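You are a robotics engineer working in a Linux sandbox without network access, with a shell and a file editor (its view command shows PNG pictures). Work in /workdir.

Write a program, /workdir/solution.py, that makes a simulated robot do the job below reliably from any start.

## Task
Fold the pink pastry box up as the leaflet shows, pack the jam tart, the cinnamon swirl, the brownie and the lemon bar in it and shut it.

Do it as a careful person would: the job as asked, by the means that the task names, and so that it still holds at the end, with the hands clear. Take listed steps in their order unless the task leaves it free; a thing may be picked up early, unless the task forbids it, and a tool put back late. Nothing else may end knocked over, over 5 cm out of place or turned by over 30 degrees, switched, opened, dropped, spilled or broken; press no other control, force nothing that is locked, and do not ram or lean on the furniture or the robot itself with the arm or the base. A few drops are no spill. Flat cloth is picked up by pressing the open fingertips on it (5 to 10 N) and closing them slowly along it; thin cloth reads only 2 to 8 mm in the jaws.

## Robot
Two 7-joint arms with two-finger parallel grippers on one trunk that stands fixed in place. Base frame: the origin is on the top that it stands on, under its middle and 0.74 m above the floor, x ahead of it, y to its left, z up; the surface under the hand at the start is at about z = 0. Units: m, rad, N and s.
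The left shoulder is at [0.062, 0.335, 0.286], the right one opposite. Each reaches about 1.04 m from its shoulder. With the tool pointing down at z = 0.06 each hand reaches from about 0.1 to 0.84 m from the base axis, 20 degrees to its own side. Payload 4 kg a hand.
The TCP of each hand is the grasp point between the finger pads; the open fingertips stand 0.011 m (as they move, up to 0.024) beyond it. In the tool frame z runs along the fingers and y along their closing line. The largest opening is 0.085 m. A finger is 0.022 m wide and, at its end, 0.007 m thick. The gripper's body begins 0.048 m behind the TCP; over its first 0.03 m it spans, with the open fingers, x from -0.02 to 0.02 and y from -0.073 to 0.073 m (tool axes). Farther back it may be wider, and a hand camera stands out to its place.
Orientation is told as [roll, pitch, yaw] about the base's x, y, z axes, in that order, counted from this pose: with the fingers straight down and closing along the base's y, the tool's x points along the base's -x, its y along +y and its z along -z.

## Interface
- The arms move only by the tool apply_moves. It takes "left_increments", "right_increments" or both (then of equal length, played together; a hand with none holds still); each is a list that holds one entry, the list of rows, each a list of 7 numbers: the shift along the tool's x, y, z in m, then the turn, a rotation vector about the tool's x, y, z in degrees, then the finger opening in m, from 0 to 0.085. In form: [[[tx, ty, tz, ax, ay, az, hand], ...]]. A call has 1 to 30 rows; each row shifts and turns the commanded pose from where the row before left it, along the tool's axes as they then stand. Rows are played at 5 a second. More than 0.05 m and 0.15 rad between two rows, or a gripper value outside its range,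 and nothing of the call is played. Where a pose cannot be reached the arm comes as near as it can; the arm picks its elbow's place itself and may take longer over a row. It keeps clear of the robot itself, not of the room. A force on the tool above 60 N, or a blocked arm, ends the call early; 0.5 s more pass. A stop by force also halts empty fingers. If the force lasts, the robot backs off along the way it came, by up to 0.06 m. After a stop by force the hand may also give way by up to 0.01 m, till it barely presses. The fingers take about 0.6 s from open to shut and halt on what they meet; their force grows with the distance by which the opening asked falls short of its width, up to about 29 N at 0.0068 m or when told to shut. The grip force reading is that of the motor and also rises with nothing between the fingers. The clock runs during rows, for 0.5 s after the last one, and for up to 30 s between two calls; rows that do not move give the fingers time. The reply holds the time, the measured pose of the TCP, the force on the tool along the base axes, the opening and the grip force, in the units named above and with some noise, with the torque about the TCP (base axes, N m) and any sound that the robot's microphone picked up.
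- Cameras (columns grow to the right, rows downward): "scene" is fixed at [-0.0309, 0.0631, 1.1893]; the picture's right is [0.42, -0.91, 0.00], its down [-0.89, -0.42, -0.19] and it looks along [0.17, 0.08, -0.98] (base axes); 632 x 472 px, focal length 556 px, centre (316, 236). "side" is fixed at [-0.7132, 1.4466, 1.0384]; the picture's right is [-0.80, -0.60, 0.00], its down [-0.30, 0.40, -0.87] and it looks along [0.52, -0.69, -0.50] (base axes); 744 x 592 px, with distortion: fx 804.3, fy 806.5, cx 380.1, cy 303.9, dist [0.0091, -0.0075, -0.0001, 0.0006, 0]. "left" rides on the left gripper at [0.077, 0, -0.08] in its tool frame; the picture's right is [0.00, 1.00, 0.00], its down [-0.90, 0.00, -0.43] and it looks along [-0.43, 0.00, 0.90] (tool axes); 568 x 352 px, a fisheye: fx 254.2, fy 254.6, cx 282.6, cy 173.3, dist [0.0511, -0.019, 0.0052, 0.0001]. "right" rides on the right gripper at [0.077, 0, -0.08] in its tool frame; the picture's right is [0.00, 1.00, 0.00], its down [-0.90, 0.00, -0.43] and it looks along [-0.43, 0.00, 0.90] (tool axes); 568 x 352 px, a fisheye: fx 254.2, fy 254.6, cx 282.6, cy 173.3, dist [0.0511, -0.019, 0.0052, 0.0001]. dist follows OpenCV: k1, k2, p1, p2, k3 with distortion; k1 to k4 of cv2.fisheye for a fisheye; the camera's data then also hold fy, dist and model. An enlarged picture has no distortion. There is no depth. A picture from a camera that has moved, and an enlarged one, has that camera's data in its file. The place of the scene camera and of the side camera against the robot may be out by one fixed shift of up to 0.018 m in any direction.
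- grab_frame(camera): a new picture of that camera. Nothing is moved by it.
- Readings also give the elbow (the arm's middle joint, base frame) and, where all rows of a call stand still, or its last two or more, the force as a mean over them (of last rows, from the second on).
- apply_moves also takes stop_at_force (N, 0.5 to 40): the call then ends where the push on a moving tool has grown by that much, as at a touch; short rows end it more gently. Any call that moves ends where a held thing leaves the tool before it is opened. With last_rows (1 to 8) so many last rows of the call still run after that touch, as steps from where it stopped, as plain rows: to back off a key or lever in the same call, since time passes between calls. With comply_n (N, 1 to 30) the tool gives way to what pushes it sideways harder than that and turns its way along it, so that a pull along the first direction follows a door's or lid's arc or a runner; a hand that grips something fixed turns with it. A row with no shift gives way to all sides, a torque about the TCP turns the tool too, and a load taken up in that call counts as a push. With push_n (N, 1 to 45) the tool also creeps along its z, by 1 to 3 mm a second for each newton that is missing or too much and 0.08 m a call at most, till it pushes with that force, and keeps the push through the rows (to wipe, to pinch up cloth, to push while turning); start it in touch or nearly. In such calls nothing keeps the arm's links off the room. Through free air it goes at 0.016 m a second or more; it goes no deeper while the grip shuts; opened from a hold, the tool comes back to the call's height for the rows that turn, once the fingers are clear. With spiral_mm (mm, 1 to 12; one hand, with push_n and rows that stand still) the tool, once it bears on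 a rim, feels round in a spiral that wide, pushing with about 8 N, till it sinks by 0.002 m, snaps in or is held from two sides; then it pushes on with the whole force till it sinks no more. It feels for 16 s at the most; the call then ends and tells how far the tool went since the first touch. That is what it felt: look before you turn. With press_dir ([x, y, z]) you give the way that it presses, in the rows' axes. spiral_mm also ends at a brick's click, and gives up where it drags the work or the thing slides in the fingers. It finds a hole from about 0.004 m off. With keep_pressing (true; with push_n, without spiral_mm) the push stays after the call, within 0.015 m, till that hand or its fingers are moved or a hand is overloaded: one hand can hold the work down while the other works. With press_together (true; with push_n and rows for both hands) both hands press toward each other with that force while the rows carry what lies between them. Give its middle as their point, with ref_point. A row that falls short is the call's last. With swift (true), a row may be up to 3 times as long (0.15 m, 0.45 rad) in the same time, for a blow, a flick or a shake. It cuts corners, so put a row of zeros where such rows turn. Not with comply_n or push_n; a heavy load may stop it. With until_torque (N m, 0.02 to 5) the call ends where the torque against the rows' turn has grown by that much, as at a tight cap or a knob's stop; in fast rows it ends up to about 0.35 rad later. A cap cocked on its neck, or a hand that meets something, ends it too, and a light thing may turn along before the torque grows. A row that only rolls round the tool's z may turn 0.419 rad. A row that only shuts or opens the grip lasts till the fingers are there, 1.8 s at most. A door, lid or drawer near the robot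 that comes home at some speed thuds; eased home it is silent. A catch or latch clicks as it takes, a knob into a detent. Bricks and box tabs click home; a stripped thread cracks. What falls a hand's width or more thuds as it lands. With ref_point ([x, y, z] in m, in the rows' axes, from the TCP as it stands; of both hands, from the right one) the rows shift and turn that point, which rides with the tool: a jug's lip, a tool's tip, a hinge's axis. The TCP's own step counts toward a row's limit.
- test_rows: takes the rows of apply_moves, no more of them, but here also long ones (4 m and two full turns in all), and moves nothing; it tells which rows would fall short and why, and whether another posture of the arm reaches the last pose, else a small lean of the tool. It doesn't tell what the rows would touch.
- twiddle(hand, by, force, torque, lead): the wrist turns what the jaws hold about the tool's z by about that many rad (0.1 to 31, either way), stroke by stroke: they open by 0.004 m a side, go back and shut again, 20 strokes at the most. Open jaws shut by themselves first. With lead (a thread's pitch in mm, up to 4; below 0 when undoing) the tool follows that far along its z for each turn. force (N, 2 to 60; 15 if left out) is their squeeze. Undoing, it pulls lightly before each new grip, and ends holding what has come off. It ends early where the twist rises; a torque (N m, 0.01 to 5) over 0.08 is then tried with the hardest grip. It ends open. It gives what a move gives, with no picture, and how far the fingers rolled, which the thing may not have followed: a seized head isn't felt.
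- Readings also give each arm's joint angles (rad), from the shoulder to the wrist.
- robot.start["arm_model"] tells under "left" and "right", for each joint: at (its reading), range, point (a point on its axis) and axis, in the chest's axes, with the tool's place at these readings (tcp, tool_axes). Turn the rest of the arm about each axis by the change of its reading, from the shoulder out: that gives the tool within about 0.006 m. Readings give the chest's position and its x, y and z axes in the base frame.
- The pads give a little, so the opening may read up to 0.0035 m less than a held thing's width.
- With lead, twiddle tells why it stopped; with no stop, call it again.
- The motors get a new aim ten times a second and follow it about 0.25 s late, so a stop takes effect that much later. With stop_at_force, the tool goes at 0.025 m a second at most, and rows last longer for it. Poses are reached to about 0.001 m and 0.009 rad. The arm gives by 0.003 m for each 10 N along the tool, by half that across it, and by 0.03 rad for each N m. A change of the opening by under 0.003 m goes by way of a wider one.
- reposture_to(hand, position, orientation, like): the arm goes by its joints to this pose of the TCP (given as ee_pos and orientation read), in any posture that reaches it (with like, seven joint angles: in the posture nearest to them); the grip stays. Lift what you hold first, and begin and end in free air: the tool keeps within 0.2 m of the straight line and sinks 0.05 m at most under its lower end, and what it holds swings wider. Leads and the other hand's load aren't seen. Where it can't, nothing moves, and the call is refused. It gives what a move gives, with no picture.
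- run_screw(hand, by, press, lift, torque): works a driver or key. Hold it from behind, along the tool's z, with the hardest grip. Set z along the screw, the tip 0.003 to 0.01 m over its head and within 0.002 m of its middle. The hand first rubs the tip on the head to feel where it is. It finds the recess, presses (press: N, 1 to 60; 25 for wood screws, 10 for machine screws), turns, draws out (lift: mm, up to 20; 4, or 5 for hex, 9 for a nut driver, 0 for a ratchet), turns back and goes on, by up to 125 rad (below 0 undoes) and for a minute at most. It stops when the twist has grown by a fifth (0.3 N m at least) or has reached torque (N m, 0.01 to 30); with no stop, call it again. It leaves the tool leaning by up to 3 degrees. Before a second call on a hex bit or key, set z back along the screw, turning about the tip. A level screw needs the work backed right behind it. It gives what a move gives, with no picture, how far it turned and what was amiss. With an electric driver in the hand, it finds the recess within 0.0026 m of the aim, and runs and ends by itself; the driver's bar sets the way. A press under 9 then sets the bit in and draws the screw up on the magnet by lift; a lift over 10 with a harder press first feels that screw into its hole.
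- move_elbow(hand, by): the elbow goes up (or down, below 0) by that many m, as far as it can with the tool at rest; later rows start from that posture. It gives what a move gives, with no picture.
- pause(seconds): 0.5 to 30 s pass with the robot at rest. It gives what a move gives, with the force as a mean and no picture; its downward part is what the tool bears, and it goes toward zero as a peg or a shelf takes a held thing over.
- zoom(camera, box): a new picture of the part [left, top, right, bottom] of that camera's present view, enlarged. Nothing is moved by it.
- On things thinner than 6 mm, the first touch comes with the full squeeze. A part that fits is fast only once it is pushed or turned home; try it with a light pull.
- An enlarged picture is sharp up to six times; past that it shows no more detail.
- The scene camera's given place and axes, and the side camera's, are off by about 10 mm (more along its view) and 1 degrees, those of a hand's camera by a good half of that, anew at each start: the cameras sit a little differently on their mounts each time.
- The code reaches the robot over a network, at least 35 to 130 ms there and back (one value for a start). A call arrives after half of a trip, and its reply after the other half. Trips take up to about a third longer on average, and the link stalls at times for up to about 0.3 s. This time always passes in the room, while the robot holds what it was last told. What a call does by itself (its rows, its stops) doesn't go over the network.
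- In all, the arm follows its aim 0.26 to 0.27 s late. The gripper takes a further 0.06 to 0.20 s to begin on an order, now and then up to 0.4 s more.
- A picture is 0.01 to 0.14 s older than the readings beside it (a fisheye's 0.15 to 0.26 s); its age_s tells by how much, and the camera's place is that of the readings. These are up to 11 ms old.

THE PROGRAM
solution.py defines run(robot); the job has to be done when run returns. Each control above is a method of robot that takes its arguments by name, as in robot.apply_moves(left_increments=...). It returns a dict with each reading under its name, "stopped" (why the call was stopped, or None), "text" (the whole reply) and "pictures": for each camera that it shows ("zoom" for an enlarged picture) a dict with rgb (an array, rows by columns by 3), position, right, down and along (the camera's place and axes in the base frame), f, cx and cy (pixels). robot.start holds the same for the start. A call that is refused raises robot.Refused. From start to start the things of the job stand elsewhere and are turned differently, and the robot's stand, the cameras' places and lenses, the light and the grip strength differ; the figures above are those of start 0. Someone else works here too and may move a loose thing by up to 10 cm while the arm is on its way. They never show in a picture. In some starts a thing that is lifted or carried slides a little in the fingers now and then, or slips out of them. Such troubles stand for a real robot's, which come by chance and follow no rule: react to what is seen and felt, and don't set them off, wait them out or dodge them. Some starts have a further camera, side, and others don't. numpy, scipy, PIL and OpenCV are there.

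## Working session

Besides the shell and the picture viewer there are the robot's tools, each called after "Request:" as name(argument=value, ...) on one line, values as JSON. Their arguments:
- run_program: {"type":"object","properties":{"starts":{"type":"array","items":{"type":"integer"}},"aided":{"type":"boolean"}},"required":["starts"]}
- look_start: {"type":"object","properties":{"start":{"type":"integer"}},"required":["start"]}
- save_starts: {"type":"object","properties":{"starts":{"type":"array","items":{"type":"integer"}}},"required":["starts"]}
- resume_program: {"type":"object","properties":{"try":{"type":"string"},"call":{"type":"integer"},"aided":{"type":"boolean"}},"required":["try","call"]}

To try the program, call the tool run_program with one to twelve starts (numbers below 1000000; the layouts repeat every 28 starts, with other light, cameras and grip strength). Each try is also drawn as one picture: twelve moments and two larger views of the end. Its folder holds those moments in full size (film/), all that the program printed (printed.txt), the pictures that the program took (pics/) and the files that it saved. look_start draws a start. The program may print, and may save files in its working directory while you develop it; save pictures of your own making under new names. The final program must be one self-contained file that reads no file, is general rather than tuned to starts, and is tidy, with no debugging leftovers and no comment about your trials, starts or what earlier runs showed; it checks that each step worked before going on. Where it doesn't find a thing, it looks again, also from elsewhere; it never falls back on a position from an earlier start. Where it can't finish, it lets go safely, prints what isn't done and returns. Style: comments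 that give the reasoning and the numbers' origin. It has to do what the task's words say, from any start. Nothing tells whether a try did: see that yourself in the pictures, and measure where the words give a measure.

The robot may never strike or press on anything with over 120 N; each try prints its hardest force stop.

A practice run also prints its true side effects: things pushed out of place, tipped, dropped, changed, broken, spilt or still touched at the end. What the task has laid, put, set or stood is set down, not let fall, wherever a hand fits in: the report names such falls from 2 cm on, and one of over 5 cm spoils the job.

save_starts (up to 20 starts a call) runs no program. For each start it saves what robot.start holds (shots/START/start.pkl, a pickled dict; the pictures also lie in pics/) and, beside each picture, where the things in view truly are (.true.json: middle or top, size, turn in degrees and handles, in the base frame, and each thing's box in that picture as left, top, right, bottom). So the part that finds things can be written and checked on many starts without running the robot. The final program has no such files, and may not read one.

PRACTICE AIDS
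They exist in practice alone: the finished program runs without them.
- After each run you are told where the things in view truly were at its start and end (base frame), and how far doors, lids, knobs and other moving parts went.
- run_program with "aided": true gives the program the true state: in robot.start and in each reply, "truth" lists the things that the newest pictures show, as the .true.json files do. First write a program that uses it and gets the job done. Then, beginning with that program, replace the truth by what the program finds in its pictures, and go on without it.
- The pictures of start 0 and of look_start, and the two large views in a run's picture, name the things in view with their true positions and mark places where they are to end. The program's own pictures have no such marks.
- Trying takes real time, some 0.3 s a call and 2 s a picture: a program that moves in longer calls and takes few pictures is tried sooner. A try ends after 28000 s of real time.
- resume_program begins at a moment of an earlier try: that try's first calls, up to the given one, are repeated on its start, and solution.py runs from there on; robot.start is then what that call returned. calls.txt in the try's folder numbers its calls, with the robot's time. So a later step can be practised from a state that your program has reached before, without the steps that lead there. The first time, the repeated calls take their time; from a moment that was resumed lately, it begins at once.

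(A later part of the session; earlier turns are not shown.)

```bash
cd /workdir && cat src/e_plan.py
```

```text
# ---------------------------------------------------------------------------- planning

HOVER = 150.0   # TCP height from which a hand clears the box's walls and its camera sees the box
HIGH = 380.0    # TCP height from which a hand clears the leaflet
CAMERA_SETBACK = 77.0

# An option is one way to do something, in the box frame: an arm and its poses; the runs of poses,
# each with a cost, that the other arm may keep step with; the fold angles that the card passes through;
# a cost of its own; and whatever its maker needs to recognise it.
Option = collections.namedtuple("Option", "arm poses holds angles cost tag")


def strain(slack, comfort):
    """A cost that is 0 with comfort to spare, grows as the slack is used up, then is infinite."""
    cost = np.where(slack < 0, np.inf, 200 * np.maximum(0, 1 - slack / comfort) ** 2)
    return cost.sum(-1)


def cheapest_ways(free, steps, start, weigh=lambda cells, _: np.ones(len(cells)), ring=False):
    """Dijkstra's search over the free cells of a grid, which are numbered in their order. steps
    has the cost of a step along each axis, and weigh a factor for it between given cells; with
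    ring, the last axis joins up. Returns each cell's cost from start, and its predecessor."""
    number = np.where(free, free.cumsum().reshape(free.shape) - 1, -1)
    number = np.pad(number, [(0, 1)] * (free.ndim - 1) + [(0, 0 if ring else 1)], constant_values=-1)
    edges = []
    for move in itertools.product((-1, 0, 1), repeat=free.ndim):
        if move > (0,) * free.ndim and np.count_nonzero(move) <= 2:
            beside = np.roll(number, move, range(free.ndim))
            ends = [cells[(number >= 0) & (beside >= 0)] for cells in (number, beside)]
            edges.append((*ends, weigh(*ends) * length(np.multiply(move, steps))))
    sources, targets, costs = (np.concatenate(column) for column in zip(*edges))
    graph = coo_matrix((costs, (sources, targets)), (free.sum(),) * 2).tocsr()
    return dijkstra(graph, directed=False, indices=start, return_predecessors=True)


def way_to(cell, before):
    way = [cell]
    while before[way[0]] >= 0:
        way.insert(0, before[way[0]])
    return way


def wall_grip(u, v, face):
    # At this height the pads hold the wall's upper 30 mm, and the tips stay above the pastries.
    return np.array([u, v, 47, face, 0, 30.0])


class Planner:
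    """Finds routes for the hands, and places and routes for the box."""

    COMFORT = np.array([70, 35, 35])   # of reach, roll and gap, as in Arm.slack
    TRIP = 100                         # the cost of moving the box at all

    def __init__(self, room, box, arms):
        self.room, self.box, self.arms = room, box, arms
        self.failed = []

    def other(self, arm):
        return self.arms[1 - self.arms.index(arm)]

    def hand_route(self, arm, goal):
        """Poses that lead to goal clear of the room and the other arm, or None. The way is sought
        on a grid of place, height and roll, never lower than its ends, and then pulled straight.
        Near its ends it may be as tight as they are."""
        start, goal, still = arm.pose, arm.wound([goal])[0], self.other(arm).present_balls()

        def slack(poses):
            apart = gap_between(arm.balls(poses), still) - 25
            return np.concatenate([arm.slack(poses, self.room) - [10, 0, 10], apart[..., None]], -1)

        tight = np.minimum(slack(np.array([start, goal])) - 4, 0)

        def clear(a, b):
            poses = np.linspace(a, b, 3 + int(length((b - a)[:4]) / 15))
            near = ramp(length(poses[:, None, :4] - [start[:4], goal[:4]]), 200, 60)
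            return (slack(poses) >= (near[..., None] * tight).min(1)).all()

        route = [start, goal]
        if not clear(start, goal):
            low = min(start[Z], goal[Z], HIGH)
            axes = (np.arange(120, 541, 35), np.arange(-680, 681, 40), (low, (low + HIGH) / 2, HIGH),
                    np.arange(30, 331, 25), [0], [goal[GRIP]])
            nodes = np.stack(np.meshgrid(*axes, indexing="ij"), -1)[..., 0, 0, :].astype(float)
            nodes[..., YAW] += bearing(nodes[..., :3] - arm.shoulder)
            free = np.array([(slack(part) > 8).all(-1) for part in nodes])
            nodes = nodes[free]
            ends = [next((i for i in length(nodes[:, :4] - end[:4]).argsort()[:60] if clear(end, nodes[i])), None)
                    for end in (start, goal)]
            if None in ends:
                return None
            cost, before = cheapest_ways(free, (1, 1, 2, 1), ends[0])
            if np.isinf(cost[ends[1]]):
                return None
            rest, route = [*nodes[way_to(ends[1], before)], goal], [start]
            while rest:
                skip = next((k for k in range(len(rest) - 1, 0, -1) if clear(route[-1], rest[k])), 0)
                route.append(rest[skip])
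                rest = rest[skip + 1:]
        # No stretch may turn by half a turn, or the hand would take it the other way.
        return np.vstack([np.linspace(a, b, 2 + int(abs(b - a)[YAW] / 150))[1:] for a, b in zip(route, route[1:])])

    def viewpoint(self, spot, target, height, used):
        """An arm and a pose that bring a camera above spot, with target in the picture. The
        camera sees little of what lies behind it. It is placed and turned unlike the poses in used."""
        offsets = np.arange(-150, 151, 30)
        x, y, yaw = (axis.ravel() for axis in np.meshgrid(offsets, offsets, np.arange(0, 360, 20)))
        camera = spot[:2] + np.c_[x, y]
        behind = ((camera - target[:2]) * heading(yaw)).sum(1)
        cost = 2 * np.hypot(x, y) + 4 * np.maximum(behind, 0)
        for pose in used:
            cost += 300 * (abs(wrap(yaw - pose[YAW])) < 60)
            cost += 300 * (length(camera - pose[:2] + CAMERA_SETBACK * heading(pose[YAW])) < 55)
        choices = []
        for arm in [arm for arm in self.arms if arm.sighted]:
            poses = np.c_[camera + CAMERA_SETBACK * heading(yaw), 0 * x + height, yaw, 0 * x, 0 * x + arm.pose[GRIP]]
            poses = arm.wound(poses[:, None])[:, 0]
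            total = cost + strain(arm.slack(poses, self.room), self.COMFORT) + length((poses - arm.pose)[:, :4]) / 4
            total += 60 * (gap_between(arm.balls(poses), self.other(arm).present_balls()) < 25)
            choices.append((total.min(), arm, poses[total.argmin()]))
        cost, arm, pose = min(choices, key=lambda choice: choice[0], default=(np.inf, None, None))
        if np.isinf(cost):
            raise Trouble("no camera can be brought there")
        return arm, pose

    def grips(self):
        """The ways to take hold of the box by a wall that stands."""
        walls = [(sign * 81.5, 0, 90) for sign, name in ((1, "right side"), (-1, "left side"))
                 if self.box.angle(name) > 60]
        if self.box.angle("inner wall") > 80:
            walls.append((0, -64.5, 0))
        return [(arm, wall_grip(u, v, face + turn)) for arm in self.arms for u, v, face in walls for turn in (0, 180)]

    def hover_height(self):
        return max(HOVER, border_points(self.box.place, self.box.angles)[:, 2].max() + 60)

    def from_above(self, poses):
        """For each pose, a run of two: itself and the pose from which the hand comes down on it."""
        return np.stack([poses, changed(poses, Z, self.hover_height())], -2)

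    def slack(self, arm, poses, places):
        """An arm's least slack over a run of poses of the box frame, for each place of the box."""
        return arm.slack(arm.wound(in_base(poses, places[:, None])), self.room).min(1)

    def clearance(self, places, angles, under_robot=True):
        """For each place and each kind of obstacle, how near the card comes to it."""
        outline = border_points((0, 0, 0), angles)[SPARSE & (CUT | (OWNER == INDEX["base"]))]
        raised = outline[:, 2] > (4 if under_robot else -np.inf)
        parts = [[(gap[:, raised] if kind in Room.ROBOT else gap).min(-1, initial=np.inf)
                  for kind, gap in self.room.gaps(placed(outline, part[:, None]))]
                 for part in np.array_split(places, len(places) // 300 + 1)]
        return np.hstack(parts).T

    def box_routes(self, spacing, margin):
        """The places, on a grid of that spacing, that the box can be slid to, the cost of getting
        there, and each one's predecessor. A flat blank cannot be gripped, and so not turned. A box
        that starts within the margin of something may move, but only so that it is never deeper in."""
        here, angles, grips = self.box.place, self.box.angles, self.grips()
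        steps = spacing * np.array([1, 1, 0.5])
        axes = [np.arange(np.ceil((low - at) / step), (high - at) / step)
                for low, high, at, step in zip((60, -520), (540, 520), here, steps)]
        axes = [np.union1d(axis, [0]) for axis in axes] + [np.arange(360 / steps[2] if grips else 1)]
        cells = np.stack(np.meshgrid(*axes, indexing="ij"), -1)
        places, start = here + cells * steps, (cells == 0).all(-1)
        margins = np.minimum(margin, self.clearance(here[None], angles) - 3)
        free = (self.clearance(places.reshape(-1, 3), angles) >= margins).all(1).reshape(start.shape)
        if grips:
            slacks = [self.slack(arm, self.from_above(grip), places[free]) for arm, grip in grips]
            free[free] = (np.min(slacks, -1) > 10).any(0)
        free |= start
        places = places[free]

        def weigh(first, second):
            # A step sweeps the lid's end by up to 3.5 spacings, so the places between count too.
            # A turning card that clips a corner by 5 mm drags it along for 50, so room is worth a detour.
            step = places[second] - places[first]
            step[:, 2] = wrap(step[:, 2])
            gaps = np.min([self.clearance(places[first] + share * step, angles) for share in (0.3, 0.7)], 0)
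            return np.where((gaps >= margins).all(1), 1 + (np.maximum(30 - gaps.min(1), 0) / 10) ** 2, np.inf)

        cost, before = cheapest_ways(free, steps * (0.1, 0.1, 0.25), start[free].argmax(), weigh, ring=bool(grips))
        return places, np.where(cost > 0, cost + self.TRIP, np.inf), before

    def best_at(self, options, places, trip, spare):
        """The cheapest way, among options and places: cost, option, run of holds, place's number."""
        for place in self.failed:
            trip = trip + 300 * ((length((places - place)[:, :2]) < 50) & (abs(wrap(places[:, 2] - place[2])) < 25))
        best = (np.inf,)
        for option in options:
            cost, other = trip + option.cost, self.other(option.arm)
            live = np.flatnonzero(cost < best[0])
            # The places are tried in batches, cheapest first, as long as one may still win.
            for batch in np.array_split(live[cost[live].argsort()], len(live) // 400 + 1):
                batch = batch[cost[batch] < best[0]]
                cost[batch] += strain(self.slack(option.arm, option.poses, places[batch]) - spare, self.COMFORT)
                cost[batch] += np.where(self.clearance(places[batch], option.angles).min(1) < 2 + spare, np.inf, 0)
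                for extra, hold in option.holds:
                    batch = batch[cost[batch] < best[0]]
                    total = cost[batch] + extra
                    if hold is not None:
                        total += strain(self.slack(other, np.unique(hold, axis=0), places[batch]) - spare, self.COMFORT)
                        # The fold has seen to the gap between the hands; here the links count.
                        live = total < best[0]
                        a, b = (arm.balls(in_base(poses, places[batch[live], None]))
                                for arm, poses in ((option.arm, option.poses), (other, hold)))
                        apart = np.minimum(gap_between(a, b, LINKS), gap_between(b, a, LINKS)).min(1, keepdims=True)
                        total[live] += strain(apart - spare, 55)
                    if total.min(initial=np.inf) < best[0]:
                        best = (total.min(), option, hold, batch[total.argmin()])
        return best

    def choose(self, options):
        """The best option, its run of holds, and the box's route: one place if it can stay."""
        here = self.box.place[None]
        stay = self.best_at(options, here, np.zeros(1), 0)
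        if stay[0] < self.TRIP:
            return *stay[1:3], here
        # The fine grid is slow to search, and is needed only for a narrow passage. At a pinch the
        # card may graze something, which it is too light and limp to harm.
        for spacing, margin in ((20, 10), (10, 2), (10, -8)):
            places, trip, before = self.box_routes(spacing, margin)
            trip += 2 * np.maximum(25 - self.clearance(places, self.box.angles, under_robot=False), 0).sum(1)
            # A new place must be roomier than the present one need be, for the box never lands just so.
            move = self.best_at(options, places, np.where(trip < stay[0], trip, np.inf), 6)
            if np.isfinite(min(stay[0], move[0])):
                break
        else:
            raise Trouble("there is no place on the table where the arms can do it")
        if stay[0] <= move[0]:
            return *stay[1:3], here
        route = places[way_to(move[3], before)]
        route[:, 2] = route[0, 2] + np.append(0, np.cumsum(wrap(np.diff(route[:, 2]))))
        return *move[1:3], route

    def leg(self, route):
        """The grip that takes the box farthest along a route: arm, poses of the hand, places."""
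        def reach(grip):
            arm, pose = grip
            runs = arm.wound(in_base(self.from_above(pose)[:, None], route))
            slack = arm.slack(runs, self.room).min(0)
            count = np.append((slack > 0).all(-1), False).argmin()
            return count, -strain(slack[:count], self.COMFORT).max(initial=0)

        arm, pose = max(self.grips(), key=reach)
        count = reach((arm, pose))[0]
        if count < 2:
            raise Trouble("no hand can take the box along its route")
        return arm, pose, route[:count]

    def stroke(self, route):
        """An arm and two poses that drag the flat blank along the start of a route. The finger
        pulls in line with the blank's middle, so as not to turn it."""
        here = route[0]
        shift = (route[min(len(route) - 1, 6)] - here)[:2]
        middle, across = border_points(here, self.box.angles)[CUT, :2].mean(0), heading(bearing(shift) + 90)
        options = []
        for arm, u, v, face in itertools.product(self.arms, (-50, 0, 50), range(-40, 221, 20), range(0, 360, 60)):
            pose = in_base(fingertip((u, v, CARD), face), here)
            # The finger slips on the card for about a fifth of its way.
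            poses = arm.wound([pose, pose + np.append(1.2 * shift, np.zeros(4))])
            offline = abs((pose[:2] - middle) @ across) + abs(u) / 5
            options.append((strain(arm.slack(poses, self.room).min(0), self.COMFORT) + offline, arm, poses))
        cost, arm, poses = min(options, key=lambda option: option[0])
        if np.isinf(cost):
            raise Trouble("no hand reaches the blank")
        return arm, poses

    def off_slate(self, points):
        """How far the nearest of the points is outside the slate's outline; below 0 inside."""
        return (abs(local(points[..., :2], self.room.slate)) - SLATE[2]).max(-1).min(-1)

    def shove(self, origin):
        """An arm and the poses that push the slate off the blank. Shut fingers stand on the card
        beside it and open, one toward its middle. It has to stay within 50 mm of origin."""
        slate, card = self.room.slate, border_points(self.box.place, self.box.angles)
        fingers, shifts, options = along_outline(rectangle(22, 18), 3)[0], np.arange(2, 41), []
        for contact in placed(np.vstack([SLATE, along_outline(SLATE, 15)[0]]), slate):
            aim = bearing(slate[:2] - contact)
            way, spots = heading(aim), contact - np.outer(shifts, heading(aim))
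            clear = self.off_slate(spots[:, None] + turned(fingers, aim + 90)) > 4
            freed = self.off_slate(card[:, :2] - shifts[:, None, None] * way) > 7
            spot, shift = spots[clear.argmax()], shifts[freed.argmax()]
            behind = np.c_[local(spot - np.outer([5, 25, 45], way), self.box.place), np.zeros(3)]
            on_card = np.any([piece.covers(behind, -1) for piece in PIECES], 0).all()
            if on_card and freed.any() and length(slate[:2] + shift * way - origin[:2]) < 42:
                for arm, face in itertools.product(self.arms, (aim - 90, aim + 90)):
                    grips = np.linspace(0, min(85, 2 * (shift + 5)), 7)
                    poses = arm.wound([fingertip((*spot, CARD), face, grip=grip) for grip in grips])
                    slack = arm.slack(poses, self.room, over_slate=True).min(0)
                    options.append((strain(slack, self.COMFORT) + 10 * shift + length(spot - contact), arm, poses))
        cost, arm, poses = min(options, key=lambda option: option[0], default=(np.inf, None, None))
        if np.isinf(cost):
            raise Trouble("there is no way to push the slate off the blank")
        return arm, poses


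class Surroundings:
    """The heights of everything round a pastry, which tell how it lies and how to take it."""

    SPARE = 16   # the fingers come down this much wider than the pastry, which is seen to 3 mm

    def __init__(self, pastry, others, planner):
        self.pastry, self.planner = pastry, planner
        grid, box = Map(pastry.place[:2] - 100, pastry.place[:2] + 100, 2.5), planner.box
        card = 0
        for piece, spin, shift in zip(PIECES, *panel_frames(box.place, box.angles)):
            corners, normal = piece.corners @ spin.T + shift, spin[:, 2]
            top = corners[:, 2].max()
            if abs(normal[2]) > 0.7:
                top = corners[0, 2] - (grid.xy - corners[0, :2]) @ normal[:2] / normal[2]
            card = np.maximum(card, (top + CARD / 2) * grid.drawn([corners]))
        heights = np.maximum(card, SLATE_TOP * grid.drawn([placed(SLATE, planner.room.slate)]))
        for other in others:
            footprint = grid.drawn([placed(other.outline, other.place)])
            heights = np.maximum(heights, (other.foot + PASTRY_HEIGHT) * footprint)
        depth = grid.distances(grid.drawn([placed(pastry.outline, pastry.place)]) > 0)
        # It lies flat if its middle is borne and nothing under it is higher, give or take the
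        # 8 mm to which the slate's place is known.
        middle = heights[depth < -10].min()
        self.flat = heights[depth < 8].max() < middle + 1 and not card[depth < 0].any()
        self.foot = middle if self.flat else heights[depth < 0].mean()
        self.posts = np.dstack([grid.xy, heights])[heights > self.foot + 9]

    def crowding(self, takes):
        """A cost for coming close to something, as the hand stands open round the pastry."""
        balls = hand_balls(takes + np.eye(6)[GRIP] * self.SPARE)[:, :, None]
        above = np.maximum(balls[..., 2] - self.posts[:, 2], 0)
        gaps = np.hypot(length(balls[..., :2] - self.posts[:, :2]), above) - RADII[HAND, None]
        return 30 * np.maximum(4 - gaps.min((1, 2), initial=np.inf), 0)

    def grasps(self, any_way=False):
        """The best grasp for each arm and lean: cost, arm and pose. A hand must lean to reach what
        lies close to the robot. To fit into the box, it leans by 14 degrees at most and its jaws
        close across the pastry's width."""
        pastry = self.pastry
        turns = np.arange(0, 360, 20 if pastry.round else 90 if any_way else 180)
        # The fingers' ends stop at half the pastry's height, and in any case above the slate's.
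        spot = (*pastry.place[:2], max(self.foot + PASTRY_HEIGHT / 2, SLATE_TOP + 3))
        for lean in range(-42, 43, 7) if any_way else range(-14, 15, 7):
            takes = np.array([fingertip(spot, pastry.place[2] + turn, lean, pastry.size[0 if turn % 180 else -1])
                              for turn in turns])
            crowding, runs = self.crowding(takes), self.planner.from_above(takes)
            for arm in self.planner.arms:
                slack = arm.slack(arm.wound(runs), self.planner.room, over_slate=True).min(1)
                costs = strain(slack, Planner.COMFORT) + crowding + 3 * abs(lean) + 150 * (not arm.sighted)
                for pose in [pose for hand, pose in pastry.missed if hand is arm]:
                    costs += 200 * (abs(wrap(takes[:, YAW] - pose[YAW])) < 30) * (abs(lean - pose[LEAN]) < 10)
                if np.isfinite(costs.min()):
                    yield costs.min(), arm, takes[costs.argmin()]

    def awkward(self):
        """Whether to move it into the open first: it lies tilted, or the grasps that would fit the
        box are much worse than others, as they are when they have failed."""
        fitting, best = (min((grasp[0] for grasp in self.grasps(any_way)), default=np.inf) for any_way in (False, True))
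        return not self.flat or fitting >= best + 150

    def into_slot(self):
        """The options for packing the pastry. The hand keeps its lean throughout."""
        slot = self.pastry.slot
        for cost, arm, take in self.grasps():
            for turn in ((0, 180) if take[LEAN] == 0 else (0,) if take[LEAN] > 0 else (180,)):
                put = fingertip((*slot[:2], CARD + PASTRY_HEIGHT / 2), slot[2] + turn, *take[LEAN:])
                yield Option(arm, self.planner.from_above(put), [(0, None)], self.planner.box.angles, cost, take)

    def into_the_open(self):
        """An arm and two poses that take the pastry to the nearest stretch of bare table. That must
        be half a hand's width ahead of the shoulders, which reach to x = 134, or it is awkward again."""
        room, box = self.planner.room, self.planner.box
        cost, arm, take = min(self.grasps(any_way=True), key=lambda grasp: grasp[0], default=(np.inf, None, None))
        if np.isinf(cost):
            raise Trouble(f"no hand can get at the {self.pastry.name}")
        spots = Map((170, -800), (800, 800), 20).xy.reshape(-1, 2)
        puts = fingertip((0, 0, PASTRY_HEIGHT / 2), *take[YAW:]) + np.c_[spots, np.zeros((len(spots), 4))]
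        # No point inside the box or its lid is more than 67 mm from their borders.
        gaps = [gap for _, gap in room.gaps(np.c_[spots, np.zeros(len(spots))])]
        gaps = np.min(gaps + [length(spots[:, None] - border_points(box.place, box.angles)[::3, :2]).min(1) - 15], 0)
        costs = strain(arm.slack(arm.wound(self.planner.from_above(puts)), room).min(1), Planner.COMFORT)
        costs += strain(gaps[:, None] - 55, 45) + length(spots - take[:2])
        if np.isinf(costs.min()):
            raise Trouble("there is no room on the table")
        return arm, take, puts[costs.argmin()]
```

```bash
cd /workdir && cat src/a_geo.py src/c_room.py
```

```text
"""Fold the pink pastry box as its leaflet shows, pack four pastries and shut it.

Lengths are in mm and angles in degrees, except where the robot's interface is called.

The box frame has its origin under the middle of the base panel, u to the right and v toward
the lid. Every fold is written in that frame, for a holder hand, which pins the box to the
table, and a worker hand. A planner finds a place on the table where both hands can do the
fold, and the box is slid there first. The hand cameras measure the box before and after
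every fold.
"""
import collections
import contextlib
import copy
import itertools
import re

import cv2
import numpy as np
from scipy import ndimage
from scipy.sparse import coo_matrix
from scipy.sparse.csgraph import dijkstra
from scipy.spatial.transform import Rotation


class Trouble(Exception):
    """Something went other than planned; the step in hand may be tried again."""


class OutOfReach(Trouble):
    """An arm cannot do it from here; the box has to stand elsewhere."""


class GiveUp(Exception):
    """The job cannot be finished."""


# ---------------------------------------------------------------------------- geometry

UP = np.array([0.0, 0.0, 1.0])


def rotation(vector):
    """Matrices for rotation vectors given in degrees; any leading dimensions."""
    vector = np.asarray(vector, float)
    flat = Rotation.from_rotvec(np.radians(vector.reshape(-1, 3))).as_matrix()
    return flat.reshape(vector.shape + (3,))


def heading(angle):
    """Unit vectors in the plane."""
    angle = np.radians(angle)
    return np.stack([np.cos(angle), np.sin(angle)], -1)


def bearing(vector):
    vector = np.asarray(vector)
    return np.degrees(np.arctan2(vector[..., 1], vector[..., 0]))


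def wrap(angle):
    return (angle + 180) % 360 - 180


def length(vector):
    return np.linalg.norm(vector, axis=-1)


def turned(points, angle):
    """Points (x, y, ...) turned about the vertical; further columns are kept."""
    points = np.asarray(points, float)
    c, s = np.cos(np.radians(angle)), np.sin(np.radians(angle))
    x, y = points[..., 0], points[..., 1]
    out = np.empty(np.broadcast(x, c).shape + points.shape[-1:])
    out[...] = points
    out[..., 0], out[..., 1] = c * x - s * y, s * x + c * y
    return out


def placed(points, place):
    """Points of a frame that stands at place = (x, y, yaw), told in the base frame."""
    place = np.asarray(place, float)
    out = turned(points, place[..., 2])
    out[..., :2] += place[..., :2]
    return out


def local(points, place):
    """The inverse of placed, for one place."""
    out = np.array(points, float)
    out[..., :2] -= place[:2]
    return turned(out, -place[2])


def rectangle(width, depth):
    return np.array([[-1, -1], [1, -1], [1, 1], [-1, 1]]) * [width / 2, depth / 2]


def along_outline(corners, spacing):
    """Evenly spaced points on the sides of a polygon, with the number of each one's side."""
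    points, sides = [], []
    for side, (a, b) in enumerate(zip(corners, np.roll(corners, -1, 0))):
        count = max(1, int(length(b - a) / spacing))
        points.append(a + np.outer((np.arange(count) + 0.5) / count, b - a))
        sides += [side] * count
    return np.vstack(points), np.array(sides)


# ---------------------------------------------------------------------------- the box

CARD = 1.7
WALL = 54.0


def mirrored(corners):
    return [(-u, v) for u, v in corners]


def symmetric(right_half):
    """A panel from the corners of its right half; its first side is the crease."""
    return mirrored(right_half[:1]) + right_half + mirrored(right_half[:0:-1])


# The die cut, measured in rectified close-ups of the flat blank: name -> (the panel that it
# hangs on, its corners). Each outline begins with the crease. An angle of 0 is flat, 90 is
# the leaflet's finished fold. Parents come before their children. The base's own angle is its
# tilt about the back crease, for the tray rears up when the lid is pressed to the table.
SIDE = [(81, -64.5), (81, 64.5), (135, 64.5), (135, -64.5)]
BACK_EAR = [(83, 64.5), (135, 64.5), (135, 102), (125, 122.5), (83, 122.5)]
FRONT_EAR = [(u, -v) for u, v in BACK_EAR]
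WING = [(77.6, 126), (77.6, 243), (123, 225), (123, 177), (117, 155), (101, 135)]
PANELS = {
    "base": (None, symmetric([(81, 67), (81, -67)])),
    "right side": ("base", SIDE),
    "left side": ("base", mirrored(SIDE)),
    "right front ear": ("right side", FRONT_EAR),
    "left front ear": ("left side", mirrored(FRONT_EAR)),
    "front wall": ("base", symmetric([(81, -67), (81, -121)])),
    "wall top": ("front wall", symmetric([(79, -121), (79, -126)])),
    "inner wall": ("wall top", symmetric([(79, -126), (77.5, -179.5)])),
    "right back ear": ("right side", BACK_EAR),
    "left back ear": ("left side", mirrored(BACK_EAR)),
    "back wall": ("base", symmetric([(81, 67), (81, 121)])),
    "lid": ("back wall", symmetric([(77.6, 121), (77.6, 248)])),
    "right wing": ("lid", WING),
    "left wing": ("lid", mirrored(WING)),
    "flap": ("lid", symmetric([(75, 248), (61, 294)])),
}
NAMES = list(PANELS)
INDEX = {name: i for i, name in enumerate(NAMES)}


class Panel:
    """One flat piece of the blank, with sample points along its border."""

    def __init__(self, name):
        parent, corners = PANELS[name]
        self.parent = INDEX.get(parent)
        self.corners = np.array([(u, v, CARD / 2) for u, v in corners])
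        middle = self.corners.mean(0)
        sides = np.roll(self.corners, -1, 0) - self.corners
        sides /= length(sides)[:, None]
        normals = np.cross(sides, UP)
        self.normals = normals * np.sign(((self.corners - middle) * normals).sum(1))[:, None]
        # The axis is signed so that a positive angle lifts the panel off the table.
        self.axis = np.cross(UP, self.normals[0])
        self.border, side = along_outline(self.corners, 6)
        self.outward, self.tangent = self.normals[side], sides[side]
        self.cut = side > 0
        self.sparse = (np.arange(len(side)) - np.searchsorted(side, side)) % 3 == 0   # from each corner on

    def covers(self, points, inset):
        return (((points[..., None, :] - self.corners) * self.normals).sum(-1) < -inset).all(-1)


PIECES = [Panel(name) for name in NAMES]
for piece, other in itertools.permutations(PIECES, 2):
    piece.cut &= ~other.covers(piece.border + 0.5 * piece.outward, 0)
OWNER = np.concatenate([np.full(len(p.border), i) for i, p in enumerate(PIECES)])
BORDER, OUTWARD, TANGENT, CUT, SPARSE = (np.concatenate([getattr(p, key) for p in PIECES])
                                         for key in ("border", "outward", "tangent", "cut", "sparse"))


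def panel_frames(place, angles):
    """Rotation and shift that take each panel from the flat pattern to where it is."""
    turns = rotation([p.axis * a for p, a in zip(PIECES, angles)])
    table, frames = (rotation(UP * place[2]), np.array([place[0], place[1], 0.0])), []
    for piece, turn in zip(PIECES, turns):
        spin, shift = table if piece.parent is None else frames[piece.parent]
        frames.append((spin @ turn, shift + spin @ (piece.corners[0] - turn @ piece.corners[0])))
    return tuple(np.array(part) for part in zip(*frames))


def border_points(place, angles):
    spins, shifts = panel_frames(place, angles)
    return np.einsum("nij,nj->ni", spins[OWNER], BORDER) + shifts[OWNER]


def first_hit(frames, eye, rays):
    """How far along each ray from eye the card is met, in ray lengths; inf where it is not."""
    nearest = np.full(len(rays), np.inf)
    for piece, spin, shift in zip(PIECES, *frames):
        start, way = (eye - shift) @ spin, rays @ spin
        reach = (CARD / 2 - start[2]) / np.where(abs(way[:, 2]) < 1e-9, 1e-9, way[:, 2])
        hit = (reach > 0) & piece.covers(start + reach[:, None] * way, -0.3)
        nearest[hit] = np.minimum(nearest, reach)[hit]
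    return nearest


# ---------------------------------------------------------------------------- the room

SLATE = rectangle(170, 190)
SLATE_TOP = 8.0
PASTRY_HEIGHT = 18.0
SHOULDERS = {"left": np.array([62.0, 335, 286]), "right": np.array([62.0, -335, 286])}


class Room:
    """Whatever stands on or by the table: for each kind, its height and a map of the distance
    to its footprint. A place counts as taken until a picture has shown bare table there."""

    GRID = Map((-300, -1000), (900, 1000), 5)
    CLUTTER_HEIGHT = 270   # the leaflet's stand is the tallest loose thing
    ROBOT = ("mast", "mast foot", "arm feet")   # flat card slides under these

    def __init__(self):
        xy = self.GRID.xy
        feet = np.min([length(xy - shoulder[:2]) for shoulder in SHOULDERS.values()], 0)
        self.obstacles = {
            "mast": (length(xy) - 25, np.inf),
            "mast foot": (length(xy - [10, 0]) - 60, 90),
            "arm feet": (feet - 55, 300),
            "clutter": (np.full(xy.shape[:2], -50.0), self.CLUTTER_HEIGHT),
        }
        self.slate, self.easel = None, np.zeros(xy.shape[:2])

    def learn(self, views, card):
        """Map the table from survey pictures; card lists the outlines of the blank's panels.
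        False if they do not show the slate."""
        grid = self.GRID
        self.slate = self.seek_slate(views, grid, np.arange(0, 180, 3))[0]
        if not self.measure_slate(views):
            return False
        bare = np.max([ndimage.uniform_filter(v.sample(v.wood, grid.spots(v, 0)), 3) for v in views], 0) > 0.6
        blank = ndimage.binary_dilation(grid.drawn(card), iterations=2)
        parts = ndimage.label(ndimage.binary_opening(bare, iterations=2) | blank)[0]
        free = parts == np.bincount(parts[blank]).argmax()
        corners = cv2.boxPoints(cv2.minAreaRect(grid.xy[free].astype(np.float32)))
        free |= self.obstacles["slate"][0] < 20
        # The table stands against a wall, which is taken to rise from its far edge.
        a, b = sorted(corners[np.argsort(corners[:, 0])[2:]], key=lambda corner: corner[1])
        self.obstacles["wall"] = ((grid.xy - a) @ heading(bearing(b - a) + 90), np.inf)
        # A panel's width of card may overhang the near edge.
        self.obstacles["near edge"] = (grid.xy[..., 0] - np.sort(corners[:, 0])[1] + WALL, CARD)
        # The robot hides the strip that it stands on, and has entries of its own.
        free |= (grid.xy[..., 0] < 90) | (self.obstacles["arm feet"][0] < 50)
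        self.set_clutter(ndimage.binary_opening(~free, np.ones((4, 4))))
        return True

    def set_clutter(self, taken):
        """The leaflet's easel faces the robot and leans back by 33 degrees, so in front of it the
        gap grows with the height. Two thirds of that are counted on."""
        distances = self.GRID.distances(taken) - self.GRID.cell   # blur takes a cell off every corner
        facing = -ndimage.gaussian_filter(distances, 1.5, order=(1, 0)) / self.GRID.cell
        self.obstacles["clutter"], self.easel = (distances, self.CLUTTER_HEIGHT), 0.43 * ramp(facing, 0.3, 1)

    @staticmethod
    def seek_slate(views, grid, yaws):
        """Its likeliest place, by the step from grey to table or card along its border, and
        whether the pictures show enough of that. The leaflet's grey foot comes to 0.7 of the 2."""
        grey = other = 0
        for view in views:
            spots, eye = grid.spots(view, 0.75 * SLATE_TOP), view.pose()[0]
            steep = length(grid.xy - eye[:2]) < 1.2 * eye[2]
            grey = grey + steep * view.sample(view.slate, spots)
            other = other + steep * view.sample(view.wood + view.pink, spots)
        evidence, band = (grey - other) / (grey + other + 0.3), 2 * grid.cell + 2
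        place, scores = grid.match([SLATE], yaws, [(evidence, -band, 0), (-evidence, 0, band)])
        return place, scores.sum() > 0.8

    def measure_slate(self, views):
        """Seek the slate near where it was. False, and no change, if it does not show."""
        near = Map(self.slate[:2] - 240, self.slate[:2] + 240, 2)
        place, shown = self.seek_slate(views, near, self.slate[2] + np.arange(-30, 31, 1.5))
        if shown:
            self.move_slate(place)
        return shown

    def move_slate(self, place, strays=()):
        """Pastries that have strayed onto the table count with it, with room for fingers round them."""
        self.slate = place
        taken = self.GRID.drawn([placed(SLATE, place)]) > 0
        for stray in strays:
            taken |= length(self.GRID.xy - stray[:2]) < 50
        self.obstacles["slate"] = (self.GRID.distances(taken), SLATE_TOP + PASTRY_HEIGHT)

    def gaps(self, points):
        """For each kind of obstacle, how far the points are from it; below 0 inside."""
        cells = np.round((points[..., :2] - self.GRID.low) / self.GRID.cell).astype(int)
        cells = np.ravel_multi_index(np.moveaxis(cells, -1, 0), self.GRID.xy.shape[:2], mode="clip")
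        for kind, (distances, height) in self.obstacles.items():
            aside, above = distances.ravel()[cells], np.maximum(points[..., 2] - height, 0)
            if kind == "clutter":
                aside = aside + self.easel.ravel()[cells] * np.minimum(points[..., 2], height)
            yield kind, np.where(above > 0, np.hypot(np.maximum(aside, 0), above), aside)


class Pastry:
    """A pastry's shape and looks, and its slot in the box.

    The outline's x is the way that the hand faces, so the jaws close across its width. The
    four slots were laid out to leave the most room between pastries, walls and opening
    fingers when they are filled in order, and to keep clear of the flap that tucks in at the
    front. Each slot faces so that a hand that leans back leans away from the walls.
    """

    def __init__(self, name, size, core, rim, slot):
        self.name, self.size, self.core, self.rim, self.slot = name, size, core, rim, np.array(slot, float)
        self.round = len(size) == 1
        self.outline = size[0] / 2 * heading(np.arange(0, 360, 15)) if self.round else rectangle(*size)
        self.place, self.foot, self.seen = None, SLATE_TOP, False
        self.taken = None   # the hand's pose in which it was last picked up
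        self.missed = []    # the arms and poses that have failed to pick it up since

    def slot_in(self, box):
        return placed(self.slot, box.place) + box.place * UP

    def offset(self, place):
        """How it is shifted and turned from a place. Half a turn makes no difference."""
        off = self.place - place
        return off[:2], 0 if self.round else wrap(2 * off[2]) / 2

    def misfit(self, box):
        """About how far its corners are from where they belong; a degree moves them by half a mm."""
        shift, turn = self.offset(self.slot_in(box))
        return length(shift) + abs(turn) / 2

    def locate(self, views, centre, radius, foot, cell=1.0):
        """Seek it within radius of centre, standing at the height foot. Its colours are mostly
        those of its top, but its near side shows too, so it is taken to lie a little lower."""
        grid = Map(centre[:2] - radius - 45, centre[:2] + radius + 45, cell)
        sums, seen = 0, 0
        for view in views:
            spots = grid.spots(view, foot + 0.7 * PASTRY_HEIGHT)
            # Only steep rays count, and not the rows from 200 on, where the dark fingers are.
            eye, colours = view.pose()[0], view.pastry_colours()
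            weight = view.sample(view.coloured, spots) * (length(grid.xy - eye[:2]) < eye[2]) * (spots[..., 1] < 200)
            sums = sums + weight * [view.sample(colours[key], spots) for key in (self.core, self.rim, "cake")]
            seen = seen + weight
        core, rim, cake = sums / (seen + 0.05)
        yaws = [0] if self.round else np.arange(0, 180, 3 * cell)
        place, scores = grid.match([self.outline], yaws, [(core, -np.inf, -10), (rim, -6, 0), (-cake, 0, 8)])
        found = scores[0] > 0.55 and scores[1] + scores[2] > 0.17
        if found:
            self.place, self.foot, self.seen = place, foot, True
        return found


def order_of_packing():
    return [Pastry("brownie", (50, 40), "chocolate", "cake", (-43, -12, -15)),
            Pastry("lemon bar", (54, 34), "lemon", "cake", (15, -15, -15)),
            Pastry("cinnamon swirl", (50,), "crust", "cake", (-25, 34, 100)),
            Pastry("jam tart", (51,), "filling", "crust", (34, 29, 43))]
```

```bash
cd /workdir && cat src/d_arm.py
```

```text
# ---------------------------------------------------------------------------- the arms

# A hand's pose is six numbers: the TCP; the way it faces, which is away from its camera; how
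# far it leans back, toward the camera; and the opening of its fingers.
X, Y, Z, YAW, LEAN, GRIP = range(6)
FINGER_HALF_WIDTH = 11.0
UPPER_ARM, FOREARM, WRIST_TO_TCP = 421.0, 314.0, 310.0   # from the robot's arm model
SHOULDER_RADIUS = 72.0

# The hand as balls, from its outline in pictures: x, y and z in the tool frame, the radius, and
# how far y grows with the opening.
HAND_BALLS = np.array(
    [(0, side * y, z, radius, side * share) for side in (1, -1) for y, z, radius, share in
     ((2, 11, 13, 0.5), (16, -21, 16, 0.35), (30, -41, 18, 0.3), (44, -63, 19, 0.14), (26, -85, 22, 0))]
    + [(x, y, z, radius, 0) for x, y, z, radius in
       ((-32, 0, -102, 25), (77, 0, -99, 24), (50, 22, -151, 31), (50, -22, -151, 31), (0, 0, -130, 41),
        (0, 0, -170, 41), (0, 0, -210, 42), (0, 0, -250, 46), (0, 0, -WRIST_TO_TCP, 58))])
HAND = slice(0, len(HAND_BALLS))
LINKS = slice(len(HAND_BALLS), None)
ELBOW = len(HAND_BALLS) + 2
RADII = np.concatenate([HAND_BALLS[:, 3], [52, 52, 62, 58, 58, 58]])


def overhang(grip):
    """How far the fingertips stand beyond the TCP: they swing on an arc, from 24 shut to 11."""
    return 24 - 53 * (1 - np.sqrt(1 - (np.maximum(grip / 2 - 5, 0) / 57) ** 2))


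def tool_axes(poses):
    """The tool's x, y and z as the columns of a matrix."""
    (c, s), (upright, tilt) = (np.moveaxis(heading(poses[..., k]), -1, 0) for k in (YAW, LEAN))
    rows = [(-c * upright, -s, c * tilt), (-s * upright, c, s * tilt), (-tilt, 0 * c, -upright)]
    return np.stack([np.stack(row, -1) for row in rows], -2)


def fingertip(point, face, lean=0, grip=0, ahead=0):
    """The pose that has the fingers' end at point, or a spot so far ahead of its middle."""
    pose = np.array([*point, face, lean, grip], float)
    pose[:3] -= tool_axes(pose) @ (-ahead, 0, overhang(grip))
    return pose


def front_edge(point, face, lean=0):
    return fingertip(point, face, lean, ahead=FINGER_HALF_WIDTH)


def changed(poses, index, value):
    poses = np.array(poses, float)
    poses[..., index] = value
    return poses


def in_base(poses, place):
    """Poses told in the box frame, for a box that stands at place."""
    out = placed(poses, place)
    out[..., YAW] += np.asarray(place)[..., 2]
    return out


def flipped(poses):
    """The same fingers in the same place, with the camera on their other side."""
    return np.asarray(poses) * [1, 1, 1, 1, -1, 1] + [0, 0, 0, 180, 0, 0]


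def hand_balls(poses):
    centres = HAND_BALLS[:, :3] + (poses[..., GRIP, None] * HAND_BALLS[:, 4])[..., None] * [0, 1, 0]
    return poses[..., None, :3] + centres @ np.swapaxes(tool_axes(poses), -1, -2)


def gap_between(balls, others, part=slice(None)):
    """The least gap between a part of one arm and the other; the links may be left out of both."""
    radii = RADII[:balls.shape[-2]]
    apart = length(balls[..., part, None, :] - others[..., None, :, :])
    return (apart - radii[part, None] - radii).min((-2, -1))


class Link:
    """The robot, with its latest readings and a count of the clicks that it has heard."""

    def __init__(self, robot):
        self.robot, self.readings, self.clicks = robot, robot.start, 0

    def call(self, control, **arguments):
        try:
            reply = getattr(self.robot, control)(**arguments)
        except self.robot.Refused as refusal:
            raise Trouble(f"{control} was refused: {refusal}") from refusal
        if "left_ee_pos" in reply:
            self.readings = reply
        self.clicks += str(reply.get("heard", "")).count("click")
        return reply

    def wait(self, seconds):
        self.call("pause", seconds=seconds)


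class Arm:
    """One arm. Its yaw is kept unwrapped, because the last joint cannot go all the way round."""

    def __init__(self, link, side):
        self.link, self.side, self.shoulder = link, side, SHOULDERS[side]
        self.pose = np.append(1000 * self.read("ee_pos"), [0, 0, min(85, 1000 * self.read("gripper_width"))])
        roll = np.degrees(self.read("joint angles")[6]) * (1 if side == "right" else -1)
        self.pose[YAW] = bearing(self.pose[:3] - self.shoulder) + 180 + roll
        self.load = None   # the pastry that it holds
        # A camera whose picture is mostly pure white or black is of no use.
        grey = np.asarray(link.readings["pictures"][side]["rgb"]).mean(-1)
        self.sighted = ((grey > 20) & (grey < 245)).mean() > 0.4
        self.sync()

    def read(self, key):
        return np.array(self.link.readings[f"{self.side}_{key}"], float)

    def sync(self):
        """Take the measured pose for the commanded one. Rows are relative, so the two drift
        apart through stops and pushes; in free air and at rest this makes rows exact again."""
        angles = self.read("orientation")
        self.axes = Rotation.from_euler("xyz", angles).as_matrix() * [-1, 1, -1]
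        yaw = self.pose[YAW] + wrap(np.degrees(angles[2]) - self.pose[YAW])
        self.pose = np.array([*1000 * self.read("ee_pos"), yaw, -np.degrees(angles[1]), self.pose[GRIP]])

    def tip(self, ahead=0):
        """Where the fingers' end is, as measured."""
        return 1000 * self.read("ee_pos") + self.axes @ (-ahead, 0, overhang(self.pose[GRIP]))

    def jaws(self):
        return 1000 * float(self.read("gripper_width"))

    # -- the arm's shape and limits

    def to_wrist(self, poses):
        return poses[..., :3] - WRIST_TO_TCP * tool_axes(poses)[..., 2] - self.shoulder

    def roll(self, poses):
        """The yaw counted from the arm's own direction; the last joint spans 5 to 355 of it."""
        return poses[..., YAW] - bearing(self.to_wrist(poses))

    def wound(self, poses):
        """A run of poses, turned by as many full turns as bring its first into the joint's range."""
        poses = np.array(poses, float)
        poses[..., YAW] -= 360 * np.floor(self.roll(poses[..., :1, :]) / 360)
        return poses

    def balls(self, poses, elbow=None):
        """Centres of the balls that cover hand and arm; the elbow as high as it goes, if not given."""
        hand = hand_balls(poses)
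        wrist = hand[..., -1, :]
        if elbow is None:
            span = length(wrist - self.shoulder)[..., None]
            way = (wrist - self.shoulder) / span
            along = np.minimum((span ** 2 + UPPER_ARM ** 2 - FOREARM ** 2) / (2 * span), UPPER_ARM)
            upward = UP - way * way[..., 2:]
            upward /= length(upward)[..., None]
            elbow = self.shoulder + along * way + np.sqrt(UPPER_ARM ** 2 - along ** 2) * upward
        links = [wrist + t * (elbow - wrist) for t in (0.35, 0.67, 1)]
        links += [elbow + t * (self.shoulder - elbow) for t in (0.22, 0.44, 0.66)]
        return np.concatenate([hand, np.stack(links, -2)], -2)

    def present_balls(self):
        return self.balls(self.pose, 1000 * self.read("elbow"))

    def slack(self, poses, room, over_slate=False):
        """What is left, in mm or degrees, of reach, of roll and of the gap to the room. The
        elbow's stops keep the wrist 245 to 735 from the shoulder. The robot steers its links
        round its own body, so for that only the hand is tested."""
        span, roll, balls = length(self.to_wrist(poses)), self.roll(poses), self.balls(poses)
        gaps = [(gap - RADII)[..., slice(None) if kind in ("wall", "clutter") else HAND].min(-1)
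                for kind, gap in room.gaps(balls) if not (over_slate and kind == "slate")]
        gaps += [(length(balls - shoulder) - RADII - SHOULDER_RADIUS)[..., HAND].min(-1)
                 for shoulder in SHOULDERS.values()]
        return np.stack([np.minimum(span - 252, 722 - span), np.minimum(roll - 15, 345 - roll),
                         np.min(gaps, 0) - 5], -1)

    # -- moving

    def rows(self, poses):
        rows, place, axes = [], self.pose[:3], self.axes
        for pose, after in zip(poses, tool_axes(np.array(poses))):
            turn = np.degrees(Rotation.from_matrix(axes.T @ after).as_rotvec())
            rows.append([*((pose[:3] - place) @ axes / 1000).tolist(), *turn.tolist(), float(pose[GRIP]) / 1000])
            place, axes = pose[:3], after
        return {f"{self.side}_increments": [rows]}

    def rehearse(self, poses):
        """Ask the robot, which knows its joints and its body better than the balls here do."""
        if "every row is in reach" not in self.link.call("test_rows", **self.rows(poses))["text"]:
            raise OutOfReach(f"the {self.side} arm would fall short")

    def line(self, poses, step):
        """Rows' worth of poses along straight lines through poses, each turned the short way."""
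        path = [self.pose]
        for pose in poses:
            start, move = path[-1], pose - path[-1]
            move[YAW] = wrap(move[YAW])
            count = int(np.ceil(max(length(move[:3]) / step, length(move[3:5]) / 7.5, 1e-6)))
            path += [start + move * k / count for k in range(1, count + 1)]
        return path[1:]

    def play(self, path, push=None, **options):
        """Play one pose a row, pushing with the force vector push. False if a force stopped it."""
        while path:
            part, path = path[:30], path[30:]
            if push is not None:
                options.update(push_n=float(length(push)), press_dir=(push @ self.axes / length(push)).tolist())
            reply = self.link.call("apply_moves", **self.rows(part), **options)
            self.pose, self.axes = np.array(part[-1]), tool_axes(part[-1])
            short, stop = "out of reach" in reply["text"], reply["stopped"]
            if short or stop or push is not None:
                self.pose[YAW] = part[len(part) // 2][YAW]
                self.sync()
            if short:
                raise OutOfReach(f"the {self.side} arm fell short")
            emptied = re.search(r"row (\d+).*left the tool", stop or "")
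            if self.load and (emptied or self.jaws() < self.pose[GRIP] + 1):
                self.unload()
                raise Trouble(f"the pastry has slipped out of the {self.side} hand")
            if emptied:
                # The robot also says so when both fingertips come off card that they only touched.
                path = self.line([part[max(int(emptied[1]), 1) - 1]], 48) + part[int(emptied[1]):] + path
            elif stop:
                return False
        return True

    def go(self, *poses, step=48, guard=None, settle=False):
        """Move through poses. With guard, a push of so many newtons is taken for a mishap."""
        path = self.line(poses, step)
        path += path[-1:] * (2 if settle else 0)
        if not self.play(path, **({"stop_at_force": guard} if guard else {})):
            raise Trouble(f"the {self.side} hand met something")
        if settle:
            self.sync()

    def feel(self, shift, force):
        """Creep along shift, at 10 mm a second; True if the hand was stopped by force."""
        return not self.play(self.line([self.pose + np.append(shift, [0, 0, 0])], 2), stop_at_force=force)

    def touch_down(self, height):
        """Land the fingertip on a surface at about that height. So light a threshold is now and
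        then tripped by noise; a real obstacle trips it again in the same place."""
        for _ in range(5):
            self.feel(UP * (height - 4 - self.tip()[2]), 3)
            lowest = min(self.tip(side * FINGER_HALF_WIDTH)[2] for side in (-1, 1))
            if lowest < height + 1:
                return
        if lowest > height + 3:
            raise Trouble(f"the {self.side} hand landed on something")

    def press(self, force, keep=False):
        if not self.play([self.pose] * 6, push=-force * UP, **({"keep_pressing": True} if keep else {})):
            raise Trouble(f"the {self.side} hand was overloaded")

    def set_jaws(self, grip):
        self.play([changed(self.pose, GRIP, grip)])

    def unload(self):
        """The pastry leaves the hand, and will be found about here."""
        self.load.place[:2], self.load = self.pose[:2], None

    def straighten(self, roomy):
        """The plans count on a high elbow, but the robot lets it drift sideways until a joint meets
        its end. With the upper arm upright, the first and third joints also get wound against each
        other. Only a move by the joints undoes that, and it needs room, as it may swing the hand."""
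        if self.balls(self.pose)[ELBOW, Z] - 1000 * self.read("elbow")[Z] > 12:
            self.link.call("move_elbow", hand=self.side, by=0.4)
        if roomy and abs(np.degrees(self.read("joint angles")[2])) > 20:
            sense = 1 if self.side == "right" else -1
            like = [sense * bearing(self.to_wrist(self.pose)), 10, 0, 100, 0, 70, sense * (self.roll(self.pose) - 180)]
            with contextlib.suppress(Trouble):
                self.link.call("reposture_to", hand=self.side, position=self.read("ee_pos").tolist(),
                               orientation=self.read("orientation").tolist(), like=np.radians(like).tolist())
        self.sync()

    def rise(self, height):
        """Go straight up."""
        self.go(changed(self.pose, Z, max(height, self.pose[Z])), settle=True)

    def sink(self, pose):
        """Come down on a pose, feeling the way from where the box's walls end."""
        self.go(changed(pose, Z, max(pose[Z] + 15, 95)), settle=True)
        self.go(pose, step=5, guard=10)
```

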